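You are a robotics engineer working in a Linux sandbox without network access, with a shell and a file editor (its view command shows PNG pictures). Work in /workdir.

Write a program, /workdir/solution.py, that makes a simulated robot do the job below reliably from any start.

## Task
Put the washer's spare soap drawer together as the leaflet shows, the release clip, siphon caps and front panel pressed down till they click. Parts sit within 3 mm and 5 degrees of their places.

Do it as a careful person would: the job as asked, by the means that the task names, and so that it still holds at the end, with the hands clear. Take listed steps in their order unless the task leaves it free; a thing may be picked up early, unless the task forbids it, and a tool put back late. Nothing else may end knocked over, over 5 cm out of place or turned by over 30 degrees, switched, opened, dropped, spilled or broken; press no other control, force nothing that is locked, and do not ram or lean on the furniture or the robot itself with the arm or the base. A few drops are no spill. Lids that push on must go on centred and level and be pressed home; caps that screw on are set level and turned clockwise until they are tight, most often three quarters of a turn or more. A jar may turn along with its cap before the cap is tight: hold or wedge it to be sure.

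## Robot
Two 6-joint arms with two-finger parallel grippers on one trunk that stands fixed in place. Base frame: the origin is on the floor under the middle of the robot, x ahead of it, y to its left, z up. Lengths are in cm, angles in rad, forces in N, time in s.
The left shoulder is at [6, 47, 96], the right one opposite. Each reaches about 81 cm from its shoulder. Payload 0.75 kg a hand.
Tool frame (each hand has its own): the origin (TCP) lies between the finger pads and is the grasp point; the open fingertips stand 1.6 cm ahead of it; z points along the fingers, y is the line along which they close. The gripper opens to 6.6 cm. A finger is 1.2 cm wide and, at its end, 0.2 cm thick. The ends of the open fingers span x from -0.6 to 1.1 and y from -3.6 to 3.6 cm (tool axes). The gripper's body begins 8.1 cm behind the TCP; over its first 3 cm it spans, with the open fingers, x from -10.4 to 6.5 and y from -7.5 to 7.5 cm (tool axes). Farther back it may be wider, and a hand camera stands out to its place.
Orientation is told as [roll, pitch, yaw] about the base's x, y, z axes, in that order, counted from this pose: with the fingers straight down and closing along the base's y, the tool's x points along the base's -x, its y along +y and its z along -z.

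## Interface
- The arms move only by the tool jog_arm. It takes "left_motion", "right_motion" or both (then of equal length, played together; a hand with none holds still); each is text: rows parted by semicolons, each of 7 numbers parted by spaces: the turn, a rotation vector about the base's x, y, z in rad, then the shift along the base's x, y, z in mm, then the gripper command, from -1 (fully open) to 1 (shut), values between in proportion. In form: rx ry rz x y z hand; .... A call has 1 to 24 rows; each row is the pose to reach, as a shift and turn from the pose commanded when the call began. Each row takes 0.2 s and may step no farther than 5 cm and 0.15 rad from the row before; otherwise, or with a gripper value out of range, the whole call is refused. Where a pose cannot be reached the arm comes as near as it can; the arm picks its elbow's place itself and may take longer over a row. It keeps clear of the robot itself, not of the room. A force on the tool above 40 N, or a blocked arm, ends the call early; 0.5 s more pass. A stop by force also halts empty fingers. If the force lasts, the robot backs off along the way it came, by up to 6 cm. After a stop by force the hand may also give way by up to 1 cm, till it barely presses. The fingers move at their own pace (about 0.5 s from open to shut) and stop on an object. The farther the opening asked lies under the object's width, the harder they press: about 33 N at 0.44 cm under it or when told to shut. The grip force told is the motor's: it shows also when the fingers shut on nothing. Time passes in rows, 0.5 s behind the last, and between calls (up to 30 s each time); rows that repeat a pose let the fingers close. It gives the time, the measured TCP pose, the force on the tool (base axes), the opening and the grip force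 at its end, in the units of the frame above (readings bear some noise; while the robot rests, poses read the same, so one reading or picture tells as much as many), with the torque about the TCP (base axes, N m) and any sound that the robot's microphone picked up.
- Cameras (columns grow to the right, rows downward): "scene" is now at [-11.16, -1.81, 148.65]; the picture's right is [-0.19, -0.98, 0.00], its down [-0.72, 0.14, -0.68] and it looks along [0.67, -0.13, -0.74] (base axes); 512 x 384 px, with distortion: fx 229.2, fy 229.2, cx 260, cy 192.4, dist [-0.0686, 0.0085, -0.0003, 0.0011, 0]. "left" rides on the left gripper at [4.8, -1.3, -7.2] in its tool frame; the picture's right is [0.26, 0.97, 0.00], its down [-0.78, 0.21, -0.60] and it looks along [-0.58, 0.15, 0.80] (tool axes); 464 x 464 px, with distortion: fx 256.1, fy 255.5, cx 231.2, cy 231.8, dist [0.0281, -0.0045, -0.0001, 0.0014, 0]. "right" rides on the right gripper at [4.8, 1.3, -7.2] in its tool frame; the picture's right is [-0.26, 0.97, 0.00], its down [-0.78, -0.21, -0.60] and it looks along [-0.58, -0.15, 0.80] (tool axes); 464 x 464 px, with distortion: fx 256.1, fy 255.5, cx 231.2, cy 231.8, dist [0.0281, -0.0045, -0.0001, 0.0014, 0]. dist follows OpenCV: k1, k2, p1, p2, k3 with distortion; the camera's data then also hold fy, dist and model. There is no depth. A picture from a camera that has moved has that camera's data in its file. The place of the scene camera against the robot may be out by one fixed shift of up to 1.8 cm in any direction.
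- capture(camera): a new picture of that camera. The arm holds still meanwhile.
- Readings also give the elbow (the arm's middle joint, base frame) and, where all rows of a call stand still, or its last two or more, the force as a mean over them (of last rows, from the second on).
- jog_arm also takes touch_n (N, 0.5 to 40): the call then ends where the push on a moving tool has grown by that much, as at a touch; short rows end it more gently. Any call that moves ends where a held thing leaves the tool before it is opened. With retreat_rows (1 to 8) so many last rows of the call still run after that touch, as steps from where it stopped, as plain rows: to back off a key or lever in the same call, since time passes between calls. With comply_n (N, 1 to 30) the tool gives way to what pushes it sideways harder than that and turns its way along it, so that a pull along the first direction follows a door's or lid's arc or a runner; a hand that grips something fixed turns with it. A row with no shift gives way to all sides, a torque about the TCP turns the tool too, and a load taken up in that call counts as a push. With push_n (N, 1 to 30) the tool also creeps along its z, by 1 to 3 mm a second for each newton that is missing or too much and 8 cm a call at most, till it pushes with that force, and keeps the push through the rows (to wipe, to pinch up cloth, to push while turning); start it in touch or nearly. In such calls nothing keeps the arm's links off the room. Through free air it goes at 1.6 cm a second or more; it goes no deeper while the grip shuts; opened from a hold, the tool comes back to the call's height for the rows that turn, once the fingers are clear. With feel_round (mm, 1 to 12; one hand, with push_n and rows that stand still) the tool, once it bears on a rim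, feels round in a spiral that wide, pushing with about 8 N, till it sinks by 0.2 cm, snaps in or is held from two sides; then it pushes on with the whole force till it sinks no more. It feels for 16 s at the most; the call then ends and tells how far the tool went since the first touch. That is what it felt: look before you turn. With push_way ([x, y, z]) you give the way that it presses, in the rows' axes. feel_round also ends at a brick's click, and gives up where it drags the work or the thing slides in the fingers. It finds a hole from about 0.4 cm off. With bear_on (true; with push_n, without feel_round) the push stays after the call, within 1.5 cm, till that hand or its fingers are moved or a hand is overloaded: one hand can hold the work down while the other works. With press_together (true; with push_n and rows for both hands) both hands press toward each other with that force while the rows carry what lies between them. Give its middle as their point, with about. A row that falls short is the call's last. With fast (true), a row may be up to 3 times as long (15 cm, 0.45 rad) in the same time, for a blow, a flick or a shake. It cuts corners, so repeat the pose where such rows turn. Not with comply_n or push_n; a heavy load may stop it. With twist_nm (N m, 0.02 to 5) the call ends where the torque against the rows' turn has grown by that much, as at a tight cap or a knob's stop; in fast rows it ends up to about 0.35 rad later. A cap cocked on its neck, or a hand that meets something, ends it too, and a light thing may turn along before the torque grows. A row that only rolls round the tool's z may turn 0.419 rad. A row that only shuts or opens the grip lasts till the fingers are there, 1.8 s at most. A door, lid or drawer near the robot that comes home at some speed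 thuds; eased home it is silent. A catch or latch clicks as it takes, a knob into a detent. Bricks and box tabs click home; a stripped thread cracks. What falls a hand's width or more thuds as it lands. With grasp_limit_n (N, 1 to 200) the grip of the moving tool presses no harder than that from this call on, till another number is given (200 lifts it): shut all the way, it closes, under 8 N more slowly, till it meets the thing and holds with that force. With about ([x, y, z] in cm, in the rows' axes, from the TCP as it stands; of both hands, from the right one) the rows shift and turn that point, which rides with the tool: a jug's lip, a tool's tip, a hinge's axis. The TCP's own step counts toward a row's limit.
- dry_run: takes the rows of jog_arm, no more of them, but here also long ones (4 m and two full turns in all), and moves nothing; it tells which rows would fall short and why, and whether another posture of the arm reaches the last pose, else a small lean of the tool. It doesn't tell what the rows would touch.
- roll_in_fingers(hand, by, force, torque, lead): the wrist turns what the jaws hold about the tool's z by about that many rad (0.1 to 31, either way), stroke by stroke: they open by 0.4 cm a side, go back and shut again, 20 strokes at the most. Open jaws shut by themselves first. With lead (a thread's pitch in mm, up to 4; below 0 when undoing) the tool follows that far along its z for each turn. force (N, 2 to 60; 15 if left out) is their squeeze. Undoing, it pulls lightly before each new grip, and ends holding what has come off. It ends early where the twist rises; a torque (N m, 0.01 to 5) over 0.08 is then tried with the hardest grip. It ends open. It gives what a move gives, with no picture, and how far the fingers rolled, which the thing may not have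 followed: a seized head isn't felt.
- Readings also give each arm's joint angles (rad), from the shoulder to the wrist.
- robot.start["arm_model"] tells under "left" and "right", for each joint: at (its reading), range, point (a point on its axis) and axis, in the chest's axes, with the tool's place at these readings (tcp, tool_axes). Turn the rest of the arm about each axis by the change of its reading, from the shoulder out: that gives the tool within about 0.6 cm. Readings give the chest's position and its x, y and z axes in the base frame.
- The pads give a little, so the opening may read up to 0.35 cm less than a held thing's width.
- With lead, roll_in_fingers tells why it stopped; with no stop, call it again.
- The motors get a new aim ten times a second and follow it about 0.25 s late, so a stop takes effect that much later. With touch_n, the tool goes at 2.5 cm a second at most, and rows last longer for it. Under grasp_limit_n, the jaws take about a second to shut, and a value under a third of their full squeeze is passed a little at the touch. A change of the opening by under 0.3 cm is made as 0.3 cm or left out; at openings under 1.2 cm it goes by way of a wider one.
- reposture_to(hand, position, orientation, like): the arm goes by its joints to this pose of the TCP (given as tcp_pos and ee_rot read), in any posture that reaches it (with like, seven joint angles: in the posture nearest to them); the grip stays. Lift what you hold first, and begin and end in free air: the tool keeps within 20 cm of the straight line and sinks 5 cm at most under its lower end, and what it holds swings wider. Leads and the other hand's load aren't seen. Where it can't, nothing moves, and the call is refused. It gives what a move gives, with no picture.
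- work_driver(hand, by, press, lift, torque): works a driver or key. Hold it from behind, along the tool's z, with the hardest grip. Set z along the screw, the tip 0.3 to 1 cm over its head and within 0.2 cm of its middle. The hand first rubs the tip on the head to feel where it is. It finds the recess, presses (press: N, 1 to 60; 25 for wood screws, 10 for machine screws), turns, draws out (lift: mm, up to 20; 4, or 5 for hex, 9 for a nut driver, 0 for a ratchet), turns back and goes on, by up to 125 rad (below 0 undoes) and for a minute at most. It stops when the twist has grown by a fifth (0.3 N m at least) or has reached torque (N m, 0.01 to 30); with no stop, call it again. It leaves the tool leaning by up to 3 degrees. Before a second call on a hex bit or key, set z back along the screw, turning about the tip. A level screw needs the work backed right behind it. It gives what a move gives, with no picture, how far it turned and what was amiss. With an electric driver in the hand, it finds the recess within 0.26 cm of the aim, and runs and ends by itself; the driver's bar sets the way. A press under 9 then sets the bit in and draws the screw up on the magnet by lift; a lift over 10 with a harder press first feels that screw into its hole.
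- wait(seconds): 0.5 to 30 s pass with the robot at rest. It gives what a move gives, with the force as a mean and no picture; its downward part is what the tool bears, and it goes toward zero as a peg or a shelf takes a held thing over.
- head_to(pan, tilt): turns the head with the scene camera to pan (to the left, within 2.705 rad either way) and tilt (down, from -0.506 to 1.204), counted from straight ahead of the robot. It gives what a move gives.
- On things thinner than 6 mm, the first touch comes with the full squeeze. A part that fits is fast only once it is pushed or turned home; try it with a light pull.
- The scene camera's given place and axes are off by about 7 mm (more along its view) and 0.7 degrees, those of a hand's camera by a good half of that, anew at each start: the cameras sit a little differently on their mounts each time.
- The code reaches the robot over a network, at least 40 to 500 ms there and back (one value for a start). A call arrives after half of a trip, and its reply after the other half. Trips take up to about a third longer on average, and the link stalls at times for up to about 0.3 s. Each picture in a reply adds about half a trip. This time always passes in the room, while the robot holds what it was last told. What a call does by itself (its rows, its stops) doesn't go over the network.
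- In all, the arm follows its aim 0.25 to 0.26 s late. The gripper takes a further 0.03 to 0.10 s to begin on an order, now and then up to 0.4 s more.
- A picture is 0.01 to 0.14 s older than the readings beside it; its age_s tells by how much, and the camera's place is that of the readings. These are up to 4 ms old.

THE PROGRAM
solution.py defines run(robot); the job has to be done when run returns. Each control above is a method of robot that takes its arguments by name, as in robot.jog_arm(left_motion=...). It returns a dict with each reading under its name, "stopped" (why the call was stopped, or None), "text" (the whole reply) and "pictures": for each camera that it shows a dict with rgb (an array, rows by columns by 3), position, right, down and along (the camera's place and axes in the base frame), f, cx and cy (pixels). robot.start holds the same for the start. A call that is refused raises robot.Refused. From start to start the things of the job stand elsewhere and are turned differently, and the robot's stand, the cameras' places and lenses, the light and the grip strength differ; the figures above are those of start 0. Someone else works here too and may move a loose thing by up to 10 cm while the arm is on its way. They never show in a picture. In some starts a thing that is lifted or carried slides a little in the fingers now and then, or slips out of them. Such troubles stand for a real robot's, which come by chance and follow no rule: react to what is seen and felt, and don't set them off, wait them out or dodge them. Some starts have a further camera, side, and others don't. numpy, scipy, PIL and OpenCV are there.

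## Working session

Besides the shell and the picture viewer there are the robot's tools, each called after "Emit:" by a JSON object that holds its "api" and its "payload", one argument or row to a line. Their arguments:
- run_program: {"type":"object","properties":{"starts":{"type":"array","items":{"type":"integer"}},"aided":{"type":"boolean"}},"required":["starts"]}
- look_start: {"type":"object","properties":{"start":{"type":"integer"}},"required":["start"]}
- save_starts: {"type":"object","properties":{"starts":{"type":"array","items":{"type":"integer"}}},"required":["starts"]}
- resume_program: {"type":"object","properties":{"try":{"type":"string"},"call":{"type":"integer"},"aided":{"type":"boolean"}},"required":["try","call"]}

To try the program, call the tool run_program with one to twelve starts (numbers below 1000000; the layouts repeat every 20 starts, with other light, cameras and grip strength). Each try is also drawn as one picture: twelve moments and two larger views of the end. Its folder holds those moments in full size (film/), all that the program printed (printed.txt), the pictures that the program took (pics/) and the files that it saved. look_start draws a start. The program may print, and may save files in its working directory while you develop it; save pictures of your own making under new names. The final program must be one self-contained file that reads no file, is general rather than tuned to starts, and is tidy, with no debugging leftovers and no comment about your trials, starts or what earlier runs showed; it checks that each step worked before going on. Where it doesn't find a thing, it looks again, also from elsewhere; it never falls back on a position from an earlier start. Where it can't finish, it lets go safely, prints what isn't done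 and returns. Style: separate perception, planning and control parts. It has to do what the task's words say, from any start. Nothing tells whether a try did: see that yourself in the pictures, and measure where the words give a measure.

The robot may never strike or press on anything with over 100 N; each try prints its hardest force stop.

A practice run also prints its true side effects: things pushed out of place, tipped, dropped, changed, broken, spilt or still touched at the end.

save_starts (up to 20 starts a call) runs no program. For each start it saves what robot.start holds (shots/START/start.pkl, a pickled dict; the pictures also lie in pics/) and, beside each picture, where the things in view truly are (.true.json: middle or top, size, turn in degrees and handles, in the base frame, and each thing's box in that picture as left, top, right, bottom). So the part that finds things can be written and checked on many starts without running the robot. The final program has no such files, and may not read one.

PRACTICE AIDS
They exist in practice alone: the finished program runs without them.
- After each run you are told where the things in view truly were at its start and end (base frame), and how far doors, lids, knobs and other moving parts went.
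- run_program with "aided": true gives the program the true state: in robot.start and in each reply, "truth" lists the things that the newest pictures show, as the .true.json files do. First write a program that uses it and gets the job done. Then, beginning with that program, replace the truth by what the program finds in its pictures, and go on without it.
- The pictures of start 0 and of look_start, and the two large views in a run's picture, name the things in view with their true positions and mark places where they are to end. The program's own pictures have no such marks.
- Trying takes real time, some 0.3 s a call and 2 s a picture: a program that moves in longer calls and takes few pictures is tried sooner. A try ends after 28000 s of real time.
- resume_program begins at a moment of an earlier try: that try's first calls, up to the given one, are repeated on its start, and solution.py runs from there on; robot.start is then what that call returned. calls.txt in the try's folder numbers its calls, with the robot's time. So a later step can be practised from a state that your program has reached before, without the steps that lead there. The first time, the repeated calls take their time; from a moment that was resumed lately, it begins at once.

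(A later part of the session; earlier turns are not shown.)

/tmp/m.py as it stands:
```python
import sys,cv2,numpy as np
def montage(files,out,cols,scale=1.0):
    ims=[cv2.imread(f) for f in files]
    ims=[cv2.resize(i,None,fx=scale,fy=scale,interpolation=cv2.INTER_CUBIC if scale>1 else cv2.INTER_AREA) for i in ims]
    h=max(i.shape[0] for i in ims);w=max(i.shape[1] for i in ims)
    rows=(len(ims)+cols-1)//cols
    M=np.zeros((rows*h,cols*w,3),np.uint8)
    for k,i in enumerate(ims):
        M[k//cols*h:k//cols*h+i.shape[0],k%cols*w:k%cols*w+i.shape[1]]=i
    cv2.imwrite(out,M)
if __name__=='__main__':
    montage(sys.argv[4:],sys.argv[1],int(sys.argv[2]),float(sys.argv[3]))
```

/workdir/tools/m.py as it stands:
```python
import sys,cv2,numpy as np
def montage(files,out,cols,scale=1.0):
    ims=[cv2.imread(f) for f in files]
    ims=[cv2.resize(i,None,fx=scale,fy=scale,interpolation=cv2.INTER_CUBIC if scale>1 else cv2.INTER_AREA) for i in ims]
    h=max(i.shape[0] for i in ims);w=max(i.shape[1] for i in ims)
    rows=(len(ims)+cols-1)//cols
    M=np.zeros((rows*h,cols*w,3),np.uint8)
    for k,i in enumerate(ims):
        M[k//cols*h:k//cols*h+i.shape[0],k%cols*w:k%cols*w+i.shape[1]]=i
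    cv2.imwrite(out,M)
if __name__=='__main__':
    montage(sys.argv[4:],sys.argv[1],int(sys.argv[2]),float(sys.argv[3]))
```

View /workdir/v/a.png

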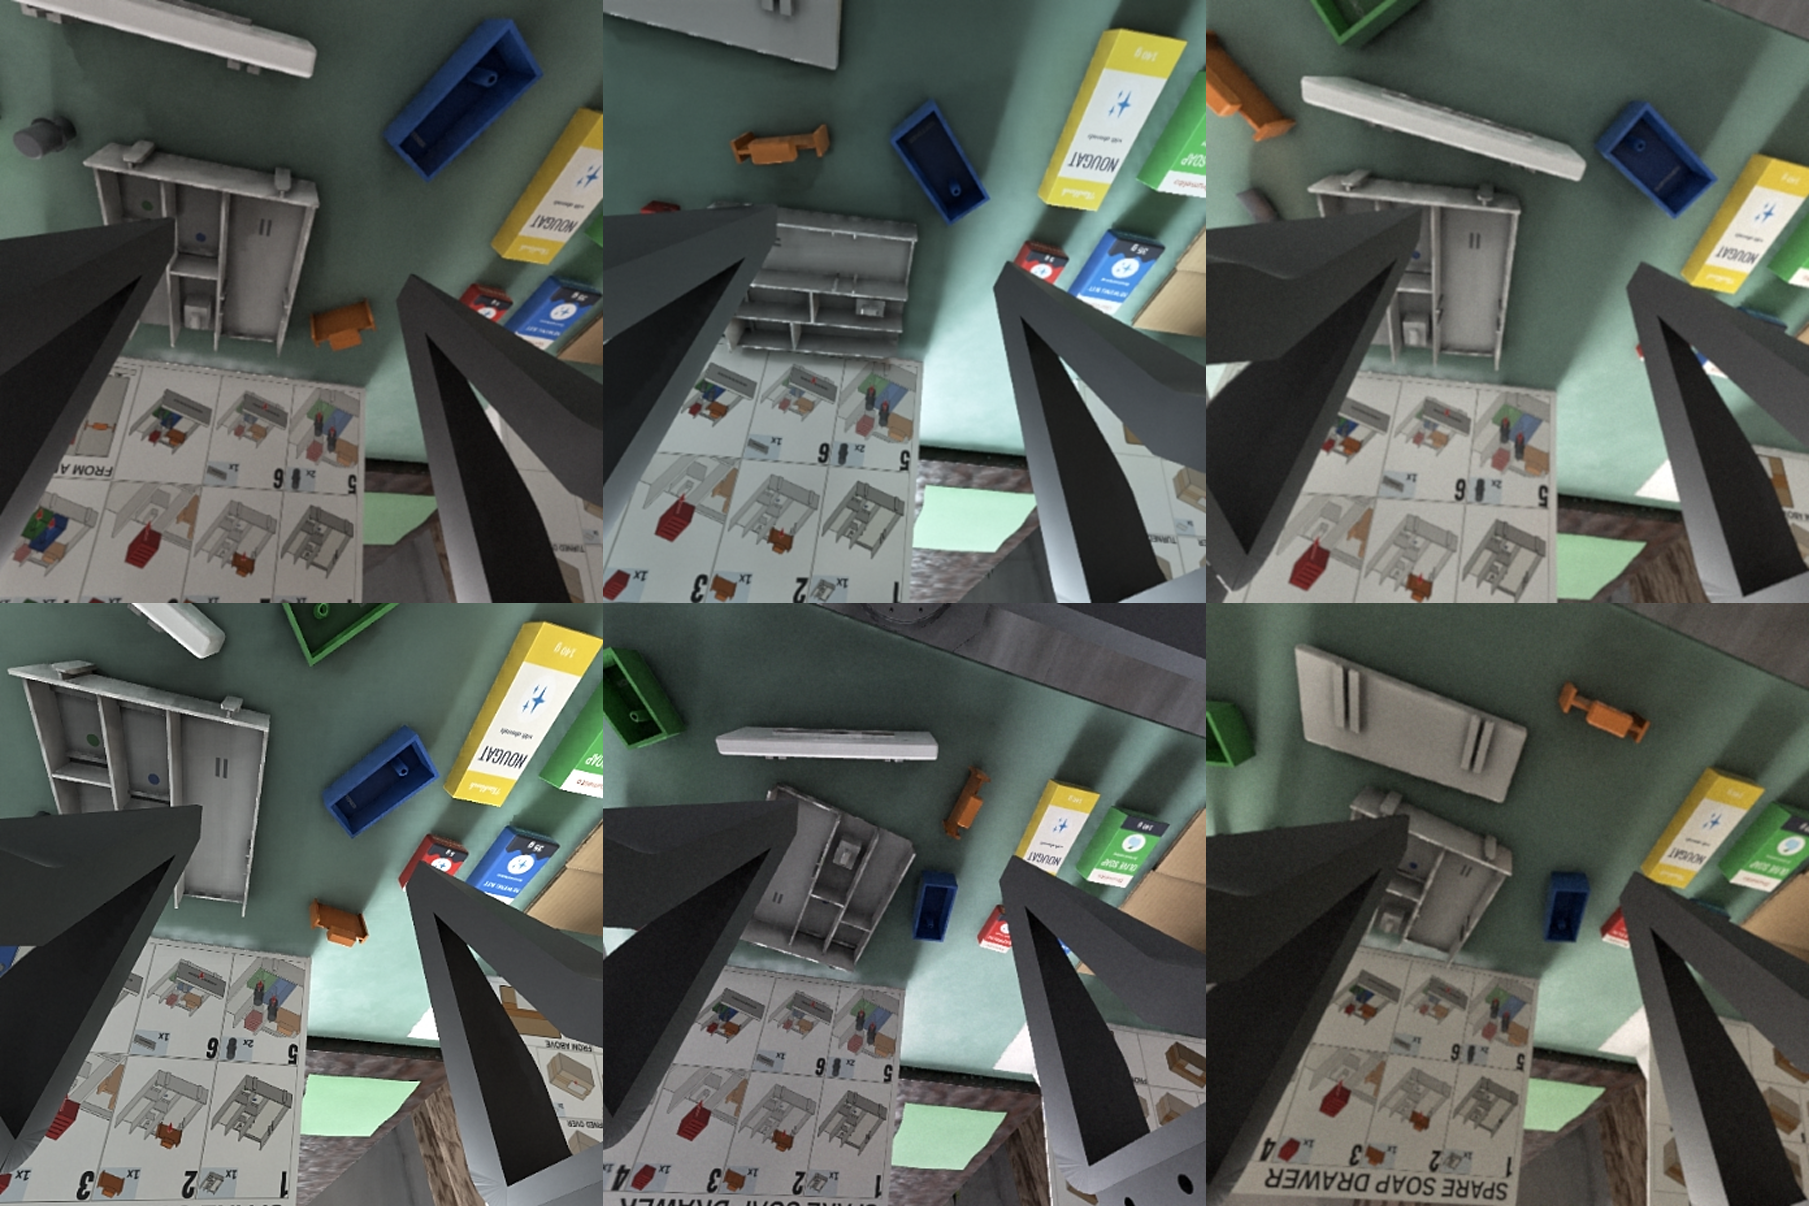

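View /workdir/v/b.png

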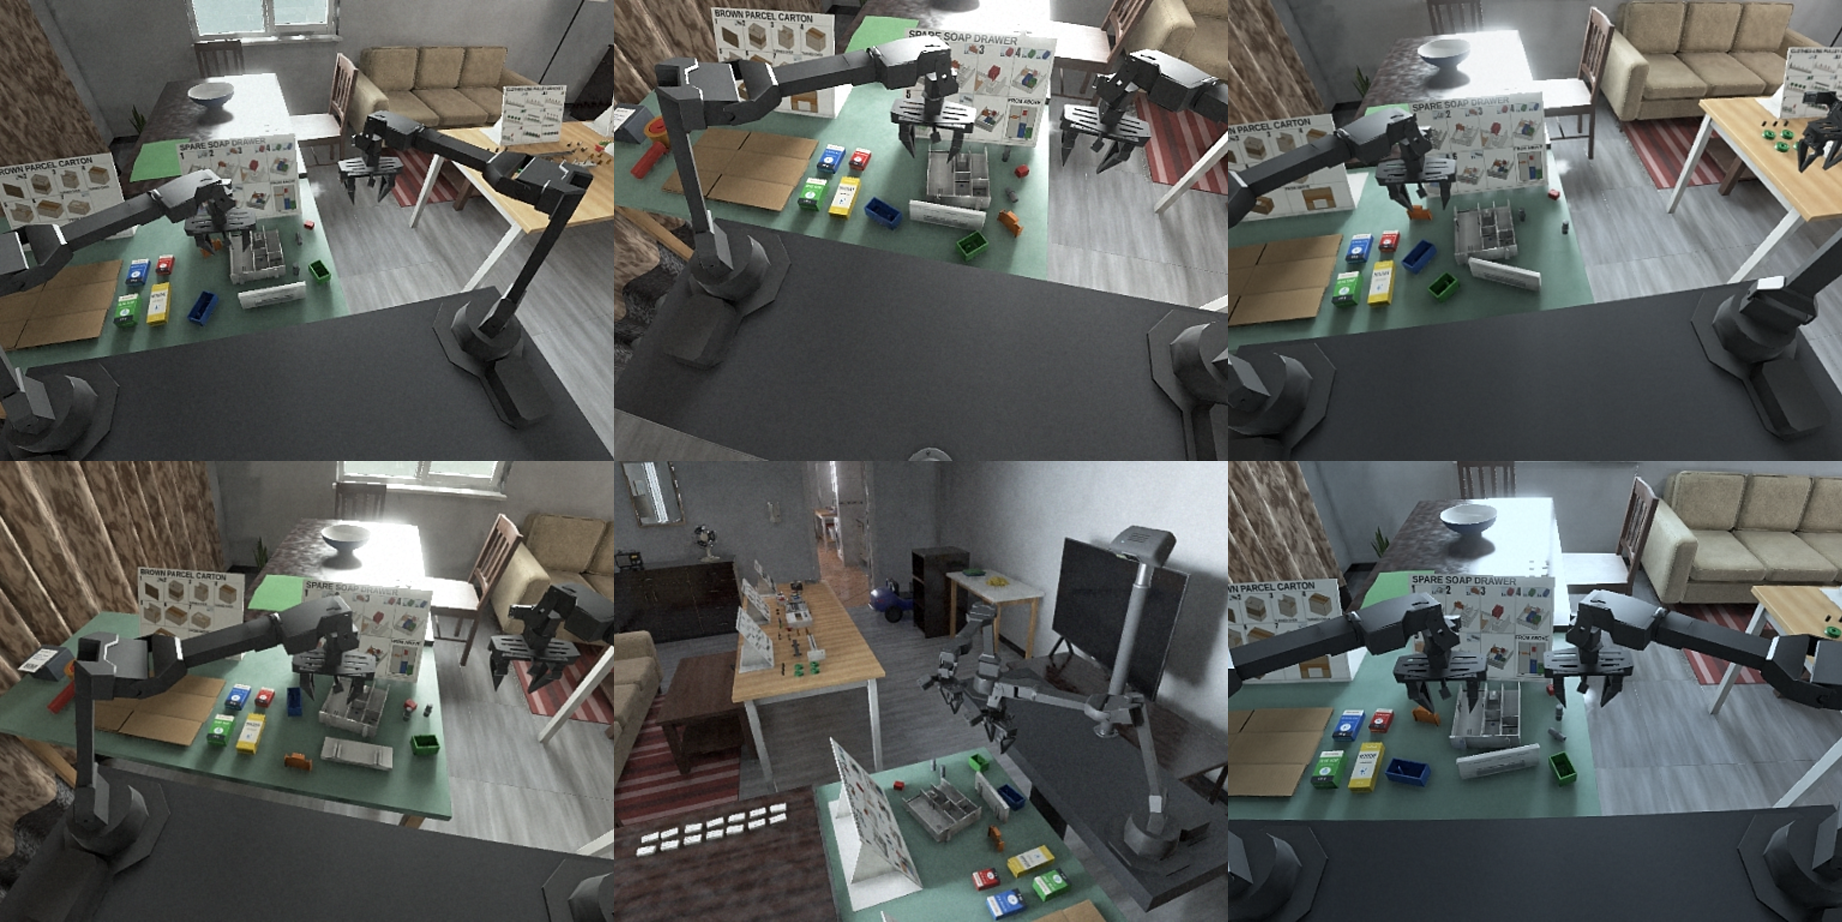

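```bash
cd /workdir; cat > tools/base.py <<'E'
import numpy as np, pickle, time, cv2
from scipy.spatial.transform import Rotation as Rot
R0=np.diag([-1.,1,-1])
def rpy2R(r): return Rot.from_euler('xyz',r).as_matrix()@R0
def R2rpy(R): return Rot.from_matrix(R@R0).as_euler('xyz')
class Bot:
    def __init__(s,robot):
        s.r=robot; s.last=robot.start; s.grip={'left':-1.,'right':-1.}; s.log=[]
    def pose(s,h): return np.array(s.last[h+'_tcp_pos']),rpy2R(s.last[h+'_ee_rot'])
    def call(s,name,**k):
        o=getattr(s.r,name)(**k)
        if 'left_tcp_pos' in o: s.last=o
        return o
    def rel(s,h,d,rv=(0,0,0),step=4.0,astep=0.13,hold=0,**k):
        d=np.array(d,float);rv=np.array(rv,float)
        n=int(max(1,np.ceil(np.linalg.norm(d)/step),np.ceil(np.linalg.norm(rv)/astep)))
        m=int(np.ceil(n/(24-hold)))
        n=int(np.ceil(n/m))
        for j in range(m):
            rows=[' '.join('%.4f'%v for v in [*(rv/m*min(i,n)/n),*(d*10/m*min(i,n)/n),s.grip[h]]) for i in range(1,n+1+hold)]
            o=s.call('jog_arm',**{h+'_motion':'; '.join(rows)},**k)
            if o['stopped']: print('STOP',o['stopped']);break
        return o
    def goto(s,h,p,R,**k):
        p0,Rc=s.pose(h)
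        return s.rel(h,np.array(p)-p0,Rot.from_matrix(R@Rc.T).as_rotvec(),**k)
    def snap(s,cam,tag):
        o=s.r.capture(camera=cam)
        rec={'tag':tag,'cam':cam,'pic':o['pictures'][cam],'read':{k:v for k,v in s.last.items() if k not in('pictures','truth')},'truth':o.get('truth')}
        s.log.append(rec); return rec
    def save(s,name='log.pkl'): pickle.dump(s.log,open(name,'wb'))
E
cat tools/base.py > solution.py; cat >> solution.py <<'E'
def run(robot):
    b=Bot(robot)
    print([k for k in dir(robot) if not k.startswith('_')])
    print(robot.start.keys())
    print(robot.start.get('truth'))
    o=b.goto('right',[35,-40,105],rpy2R([0,0,0]))
    print(o.keys(), o['text'], o['pictures'].keys())
    o=robot.capture(camera='left'); print(o.keys(), o['text'])
    # leaflet views
    for (y,z,x) in [(7,100,52),(20,101,62),(8,101,62),(-4,101,62),(20,91,58),(8,91,58),(-4,91,58)]:
        o=b.goto('left',[x,y,z],rpy2R([0,-0.9,0]))
        print(x,y,z,b.pose('left')[0],o['left_ee_rot'],o['left_joint angles'],o['time_s'])
        b.snap('left','leaf')
    b.save()
E
```

```text
(no output)
```

Emit:
{"api": "run_program", "payload": {
  "starts": [0],
  "aided": true
}}

```text
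start 0: the program ran to its end; ended at 18 s after 16 calls; force stops 0; side effects: none; picture: runs/003_start0/film.png
truly, at the start (base frame, cm): soap drawer body middle [48.7, 5.2, 76.4], turned -88.0 degrees; softener insert middle [30.8, 21.6, 75.9], turned 63.0 degrees; bleach insert middle [36.9, -14.0, 75.9], turned 108.0 degrees; liquid detergent gate middle [53.0, 20.1, 76.8], turned 124.0 degrees; siphon cap middle [39.1, -6.9, 76.4], turned -20.0 degrees; siphon cap middle [52.9, -10.0, 74.9], turned 0.0 degrees; release clip middle [58.7, -15.0, 75.1], turned -35.0 degrees; drawer front panel middle [30.5, 1.1, 77.6], turned -89.0 degrees; almond nougat box middle [35.0, 35.0, 75.3], turned -88.0 degrees; saffron tin middle [49.5, 35.5, 75.2], turned -95.0 degrees; olive soap box middle [34.0, 43.8, 75.7], turned -88.0 degrees; sewing kit tin middle [48.0, 44.0, 75.2], turned -92.0 degrees; soap drawer leaflet middle [76.0, 7.3, 87.3], turned -92.0 degrees
truly, at the end (base frame, cm): soap drawer body middle [48.7, 5.2, 76.4], turned -88.0 degrees; softener insert middle [30.8, 21.6, 75.9], turned 63.0 degrees; bleach insert middle [36.9, -14.0, 75.9], turned 108.0 degrees; siphon cap middle [39.1, -6.9, 76.4], turned -20.0 degrees; siphon cap middle [52.9, -10.0, 74.9], turned 0.0 degrees; release clip middle [58.7, -15.0, 75.1], turned -35.0 degrees; drawer front panel middle [30.5, 1.1, 77.6], turned -89.0 degrees; soap drawer leaflet middle [76.0, 7.3, 87.3], turned -92.0 degrees; saffron tin middle [49.5, 35.5, 75.2], turned -95.0 degrees
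.0, 'tilt': 0, 'foot_top_z': [74.0, 76.4]}, {'name': 'olive soap box', 'centre': [34.0, 43.8, 75.7], 'size': [5.4, 8.5, 3.4], 'yaw': -88.0, 'tilt': 0, 'foot_top_z': [74.0, 77.4]}, {'name': 'sewing kit tin', 'centre': [48.0, 44.0, 75.2], 'size': [5.6, 9.2, 2.4], 'yaw': -92.0, 'tilt': 0, 'foot_top_z': [74.0, 76.4]}, {'name': 'soap drawer leaflet', 'centre': [76.0, 7.3, 87.3], 'size': [42.0, 19.3, 26.5], 'yaw': -92.0, 'tilt': 0, 'foot_top_z': [74.0, 100.5]}]
dict_keys(['stopped', 'text', 'time_s', 'left_tcp_pos', 'left_ee_rot', 'left_ft_force', 'left_ft_torque', 'left_width', 'left_grasp_force', 'left_joint angles', 'left_elbow', 'right_tcp_pos', 'right_ee_rot', 'right_ft_force', 'right_ft_torque', 'right_width', 'right_grasp_force', 'right_joint angles', 'right_elbow', "right joints allow a turn about the tool's z of", 'chest position', 'chest axes', 'head pan, tilt', 'truth', 'pictures']) time_s: 1.5
left_tcp_pos: [33.75, 10.14, 97.47]
left_ee_rot: [0.012, 0.009, -0.005]
left_ft_force: [3.0, -3.7, 1.3]
left_ft_torque: [0.22, 0.12, -0.01]
left_width: 6.6
left_grasp_force: 0.0
left_joint angles: [0.925, 0.382, 0.0, 1.326, 0.0, 1.447, 0.92]
left_elbow: [16.09, 33.59, 121.62]
right_tcp_pos: [35.2, -39.95, 104.83]
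right_ee_rot: [0.002, 0.001, 0.002]
right_ft_force: [6.0, 1.4, 1.6]
right_ft_torque: [-0.04, -0.2, -0.01]
right_width: 6.6
right_grasp_force: 0.0
right_joint angles: [0.236, -0.192, 0.0, 1.824, 0.002, 1.513, 0.234]
right_elbow: [6.1, -47.0, 126.6]
right joints allow a turn about the tool's z of: [2.793, -3.142]
chest position: [-0.01, 0.01, 95.99]
chest axes: [[1.0, 0.0, 0.0], [0.0, 1.0, 0.0], [0.0, 0.0, 1.0]]
head pan, tilt: [-0.187, 0.826] dict_keys([])
dict_keys(['stopped', 'text', 'taken', 'truth', 'pictures']) taken
52 7 100 [51.56  7.07 99.72] [0.014, -0.887, -0.025] [0.923, 0.543, 0.0, 1.239, -0.867, 0.937, 1.29] 4.2
62 20 101 [62.52 20.3  99.83] [0.016, -0.89, 0.0] [0.583, 0.511, 0.0, 1.292, -0.756, 0.696, 1.021] 6.5
62 8 101 [ 62.07   7.53 102.  ] [-0.025, -0.921, 0.003] [0.771, 0.826, 0.0, 0.674, -0.696, 0.998, 0.951] 8.7
62 -4 101 [ 62.07   5.18 101.66] [-0.016, -0.914, 0.004] [0.801, 1.037, 0.0, 0.274, -0.653, 1.176, 0.845] 10.5
58 20 91 [58.02 20.24 90.46] [0.001, -0.888, 0.007] [0.635, 0.518, 0.0, 1.62, -1.164, 0.531, 1.548] 12.9
58 8 91 [57.49  8.09 91.98] [-0.004, -0.916, -0.005] [0.827, 0.73, 0.0, 1.189, -0.979, 0.77, 1.396] 15.1
58 -4 91 [58.11 -0.87 91.18] [0.002, -0.909, -0.004] [0.922, 1.218, 0.0, 0.264, -0.764, 1.136, 1.059] 17.3
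```

```bash
cd /workdir; ls -R runs/003_start0; cat runs/003_start0/calls.txt; head -c 1500 runs/003_start0/printed.txt; python3 - <<'E'
import pickle,cv2,numpy as np
L=pickle.load(open('runs/003_start0/log.pkl','rb'))
for i,r in enumerate(L):
    cv2.imwrite(f'v/l{i}.png',cv2.resize(r['pic']['rgb'][::-1,::-1,::-1],None,fx=2,fy=2,interpolation=cv2.INTER_CUBIC))
E
python3 tools/m.py v/a.png 2 1 v/l{0,1,2,3}.png;python3 tools/m.py v/b.png 2 1 v/l{4,5,6}.png
```

```text
runs/003_start0:
calls.txt
film
film.png
log.pkl
pics
printed.txt
solution.py

runs/003_start0/film:
00_0s.png
01_0s.png
02_7s.png
03_7s.png
04_7s.png
05_7s.png
06_13s.png
07_13s.png
08_13s.png
09_13s.png
10_18s.png
11_18s.png

runs/003_start0/pics:
000_left.json
000_left.png
000_right.json
000_right.png
000_scene.json
000_scene.png
002_left.json
002_left.png
004_left.json
004_left.png
007_left.json
007_left.png
009_left.json
009_left.png
011_left.json
011_left.png
014_left.json
014_left.png
016_left.json
016_left.png
018_left.json
018_left.png
1 1.5 s jog_arm
2 1.8 s capture
3 4.2 s jog_arm
4 4.5 s capture
5 6.5 s jog_arm
6 6.8 s capture
7 8.7 s jog_arm
8 9.0 s capture
9 10.5 s jog_arm
10 10.8 s capture
11 12.9 s jog_arm
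12 13.2 s capture
13 15.1 s jog_arm
14 15.3 s capture
15 17.3 s jog_arm
16 17.6 s capture
['Refused', 'start']
dict_keys(['stopped', 'text', 'time_s', 'left_tcp_pos', 'left_ee_rot', 'left_ft_force', 'left_ft_torque', 'left_width', 'left_grasp_force', 'left_joint angles', 'left_elbow', 'right_tcp_pos', 'right_ee_rot', 'right_ft_force', 'right_ft_torque', 'right_width', 'right_grasp_force', 'right_joint angles', 'right_elbow', 'chest position', 'chest axes', 'head pan, tilt', 'truth', 'pictures', 'arm_model'])
[{'name': 'soap drawer body', 'centre': [48.7, 5.2, 76.4], 'size': [17.0, 20.7, 4.8], 'yaw': -88.0, 'tilt': 0, 'foot_top_z': [74.0, 78.8]}, {'name': 'softener insert', 'centre': [30.8, 21.6, 75.9], 'size': [4.3, 9.0, 3.8], 'yaw': 63.0, 'tilt': 0, 'foot_top_z': [74.0, 77.8]}, {'name': 'bleach insert', 'centre': [36.9, -14.0, 75.9], 'size': [4.3, 6.6, 3.8], 'yaw': 108.0, 'tilt': 0, 'foot_top_z': [74.0, 77.8]}, {'name': 'liquid detergent gate', 'centre': [53.0, 20.1, 76.8], 'size': [6.9, 1.6, 5.6], 'yaw': 124.0, 'tilt': 0, 'foot_top_z': [74.0, 79.6]}, {'name': 'siphon cap', 'centre': [39.1, -6.9, 76.4], 'size': [1.8, 1.8, 4.8], 'yaw': -20.0, 'tilt': 0, 'foot_top_z': [74.0, 78.8]}, {'name': 'siphon cap', 'centre': [52.9, -10.0, 74.9], 'size': [1.8, 1.8, 4.8], 'yaw': 0.0, 'tilt': 90, 'foot_top_z': [74.0, 75.8]}, {'name': 'release clip', 'centre': [58.7, -15.0, 75.1], 'size': [2.4, 3.2, 2.2], 'yaw': -35.0, 'tilt': 0, 'foot_top_z': [74.0, 76.2]}, {'name': 'drawer front panel', 'centre': [30.5, 1.1, 77.6], 'size': [19.0, 2.4, 7.2], 'yaw': -89.0, 'tilt': 0, 'foot_top_z
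```

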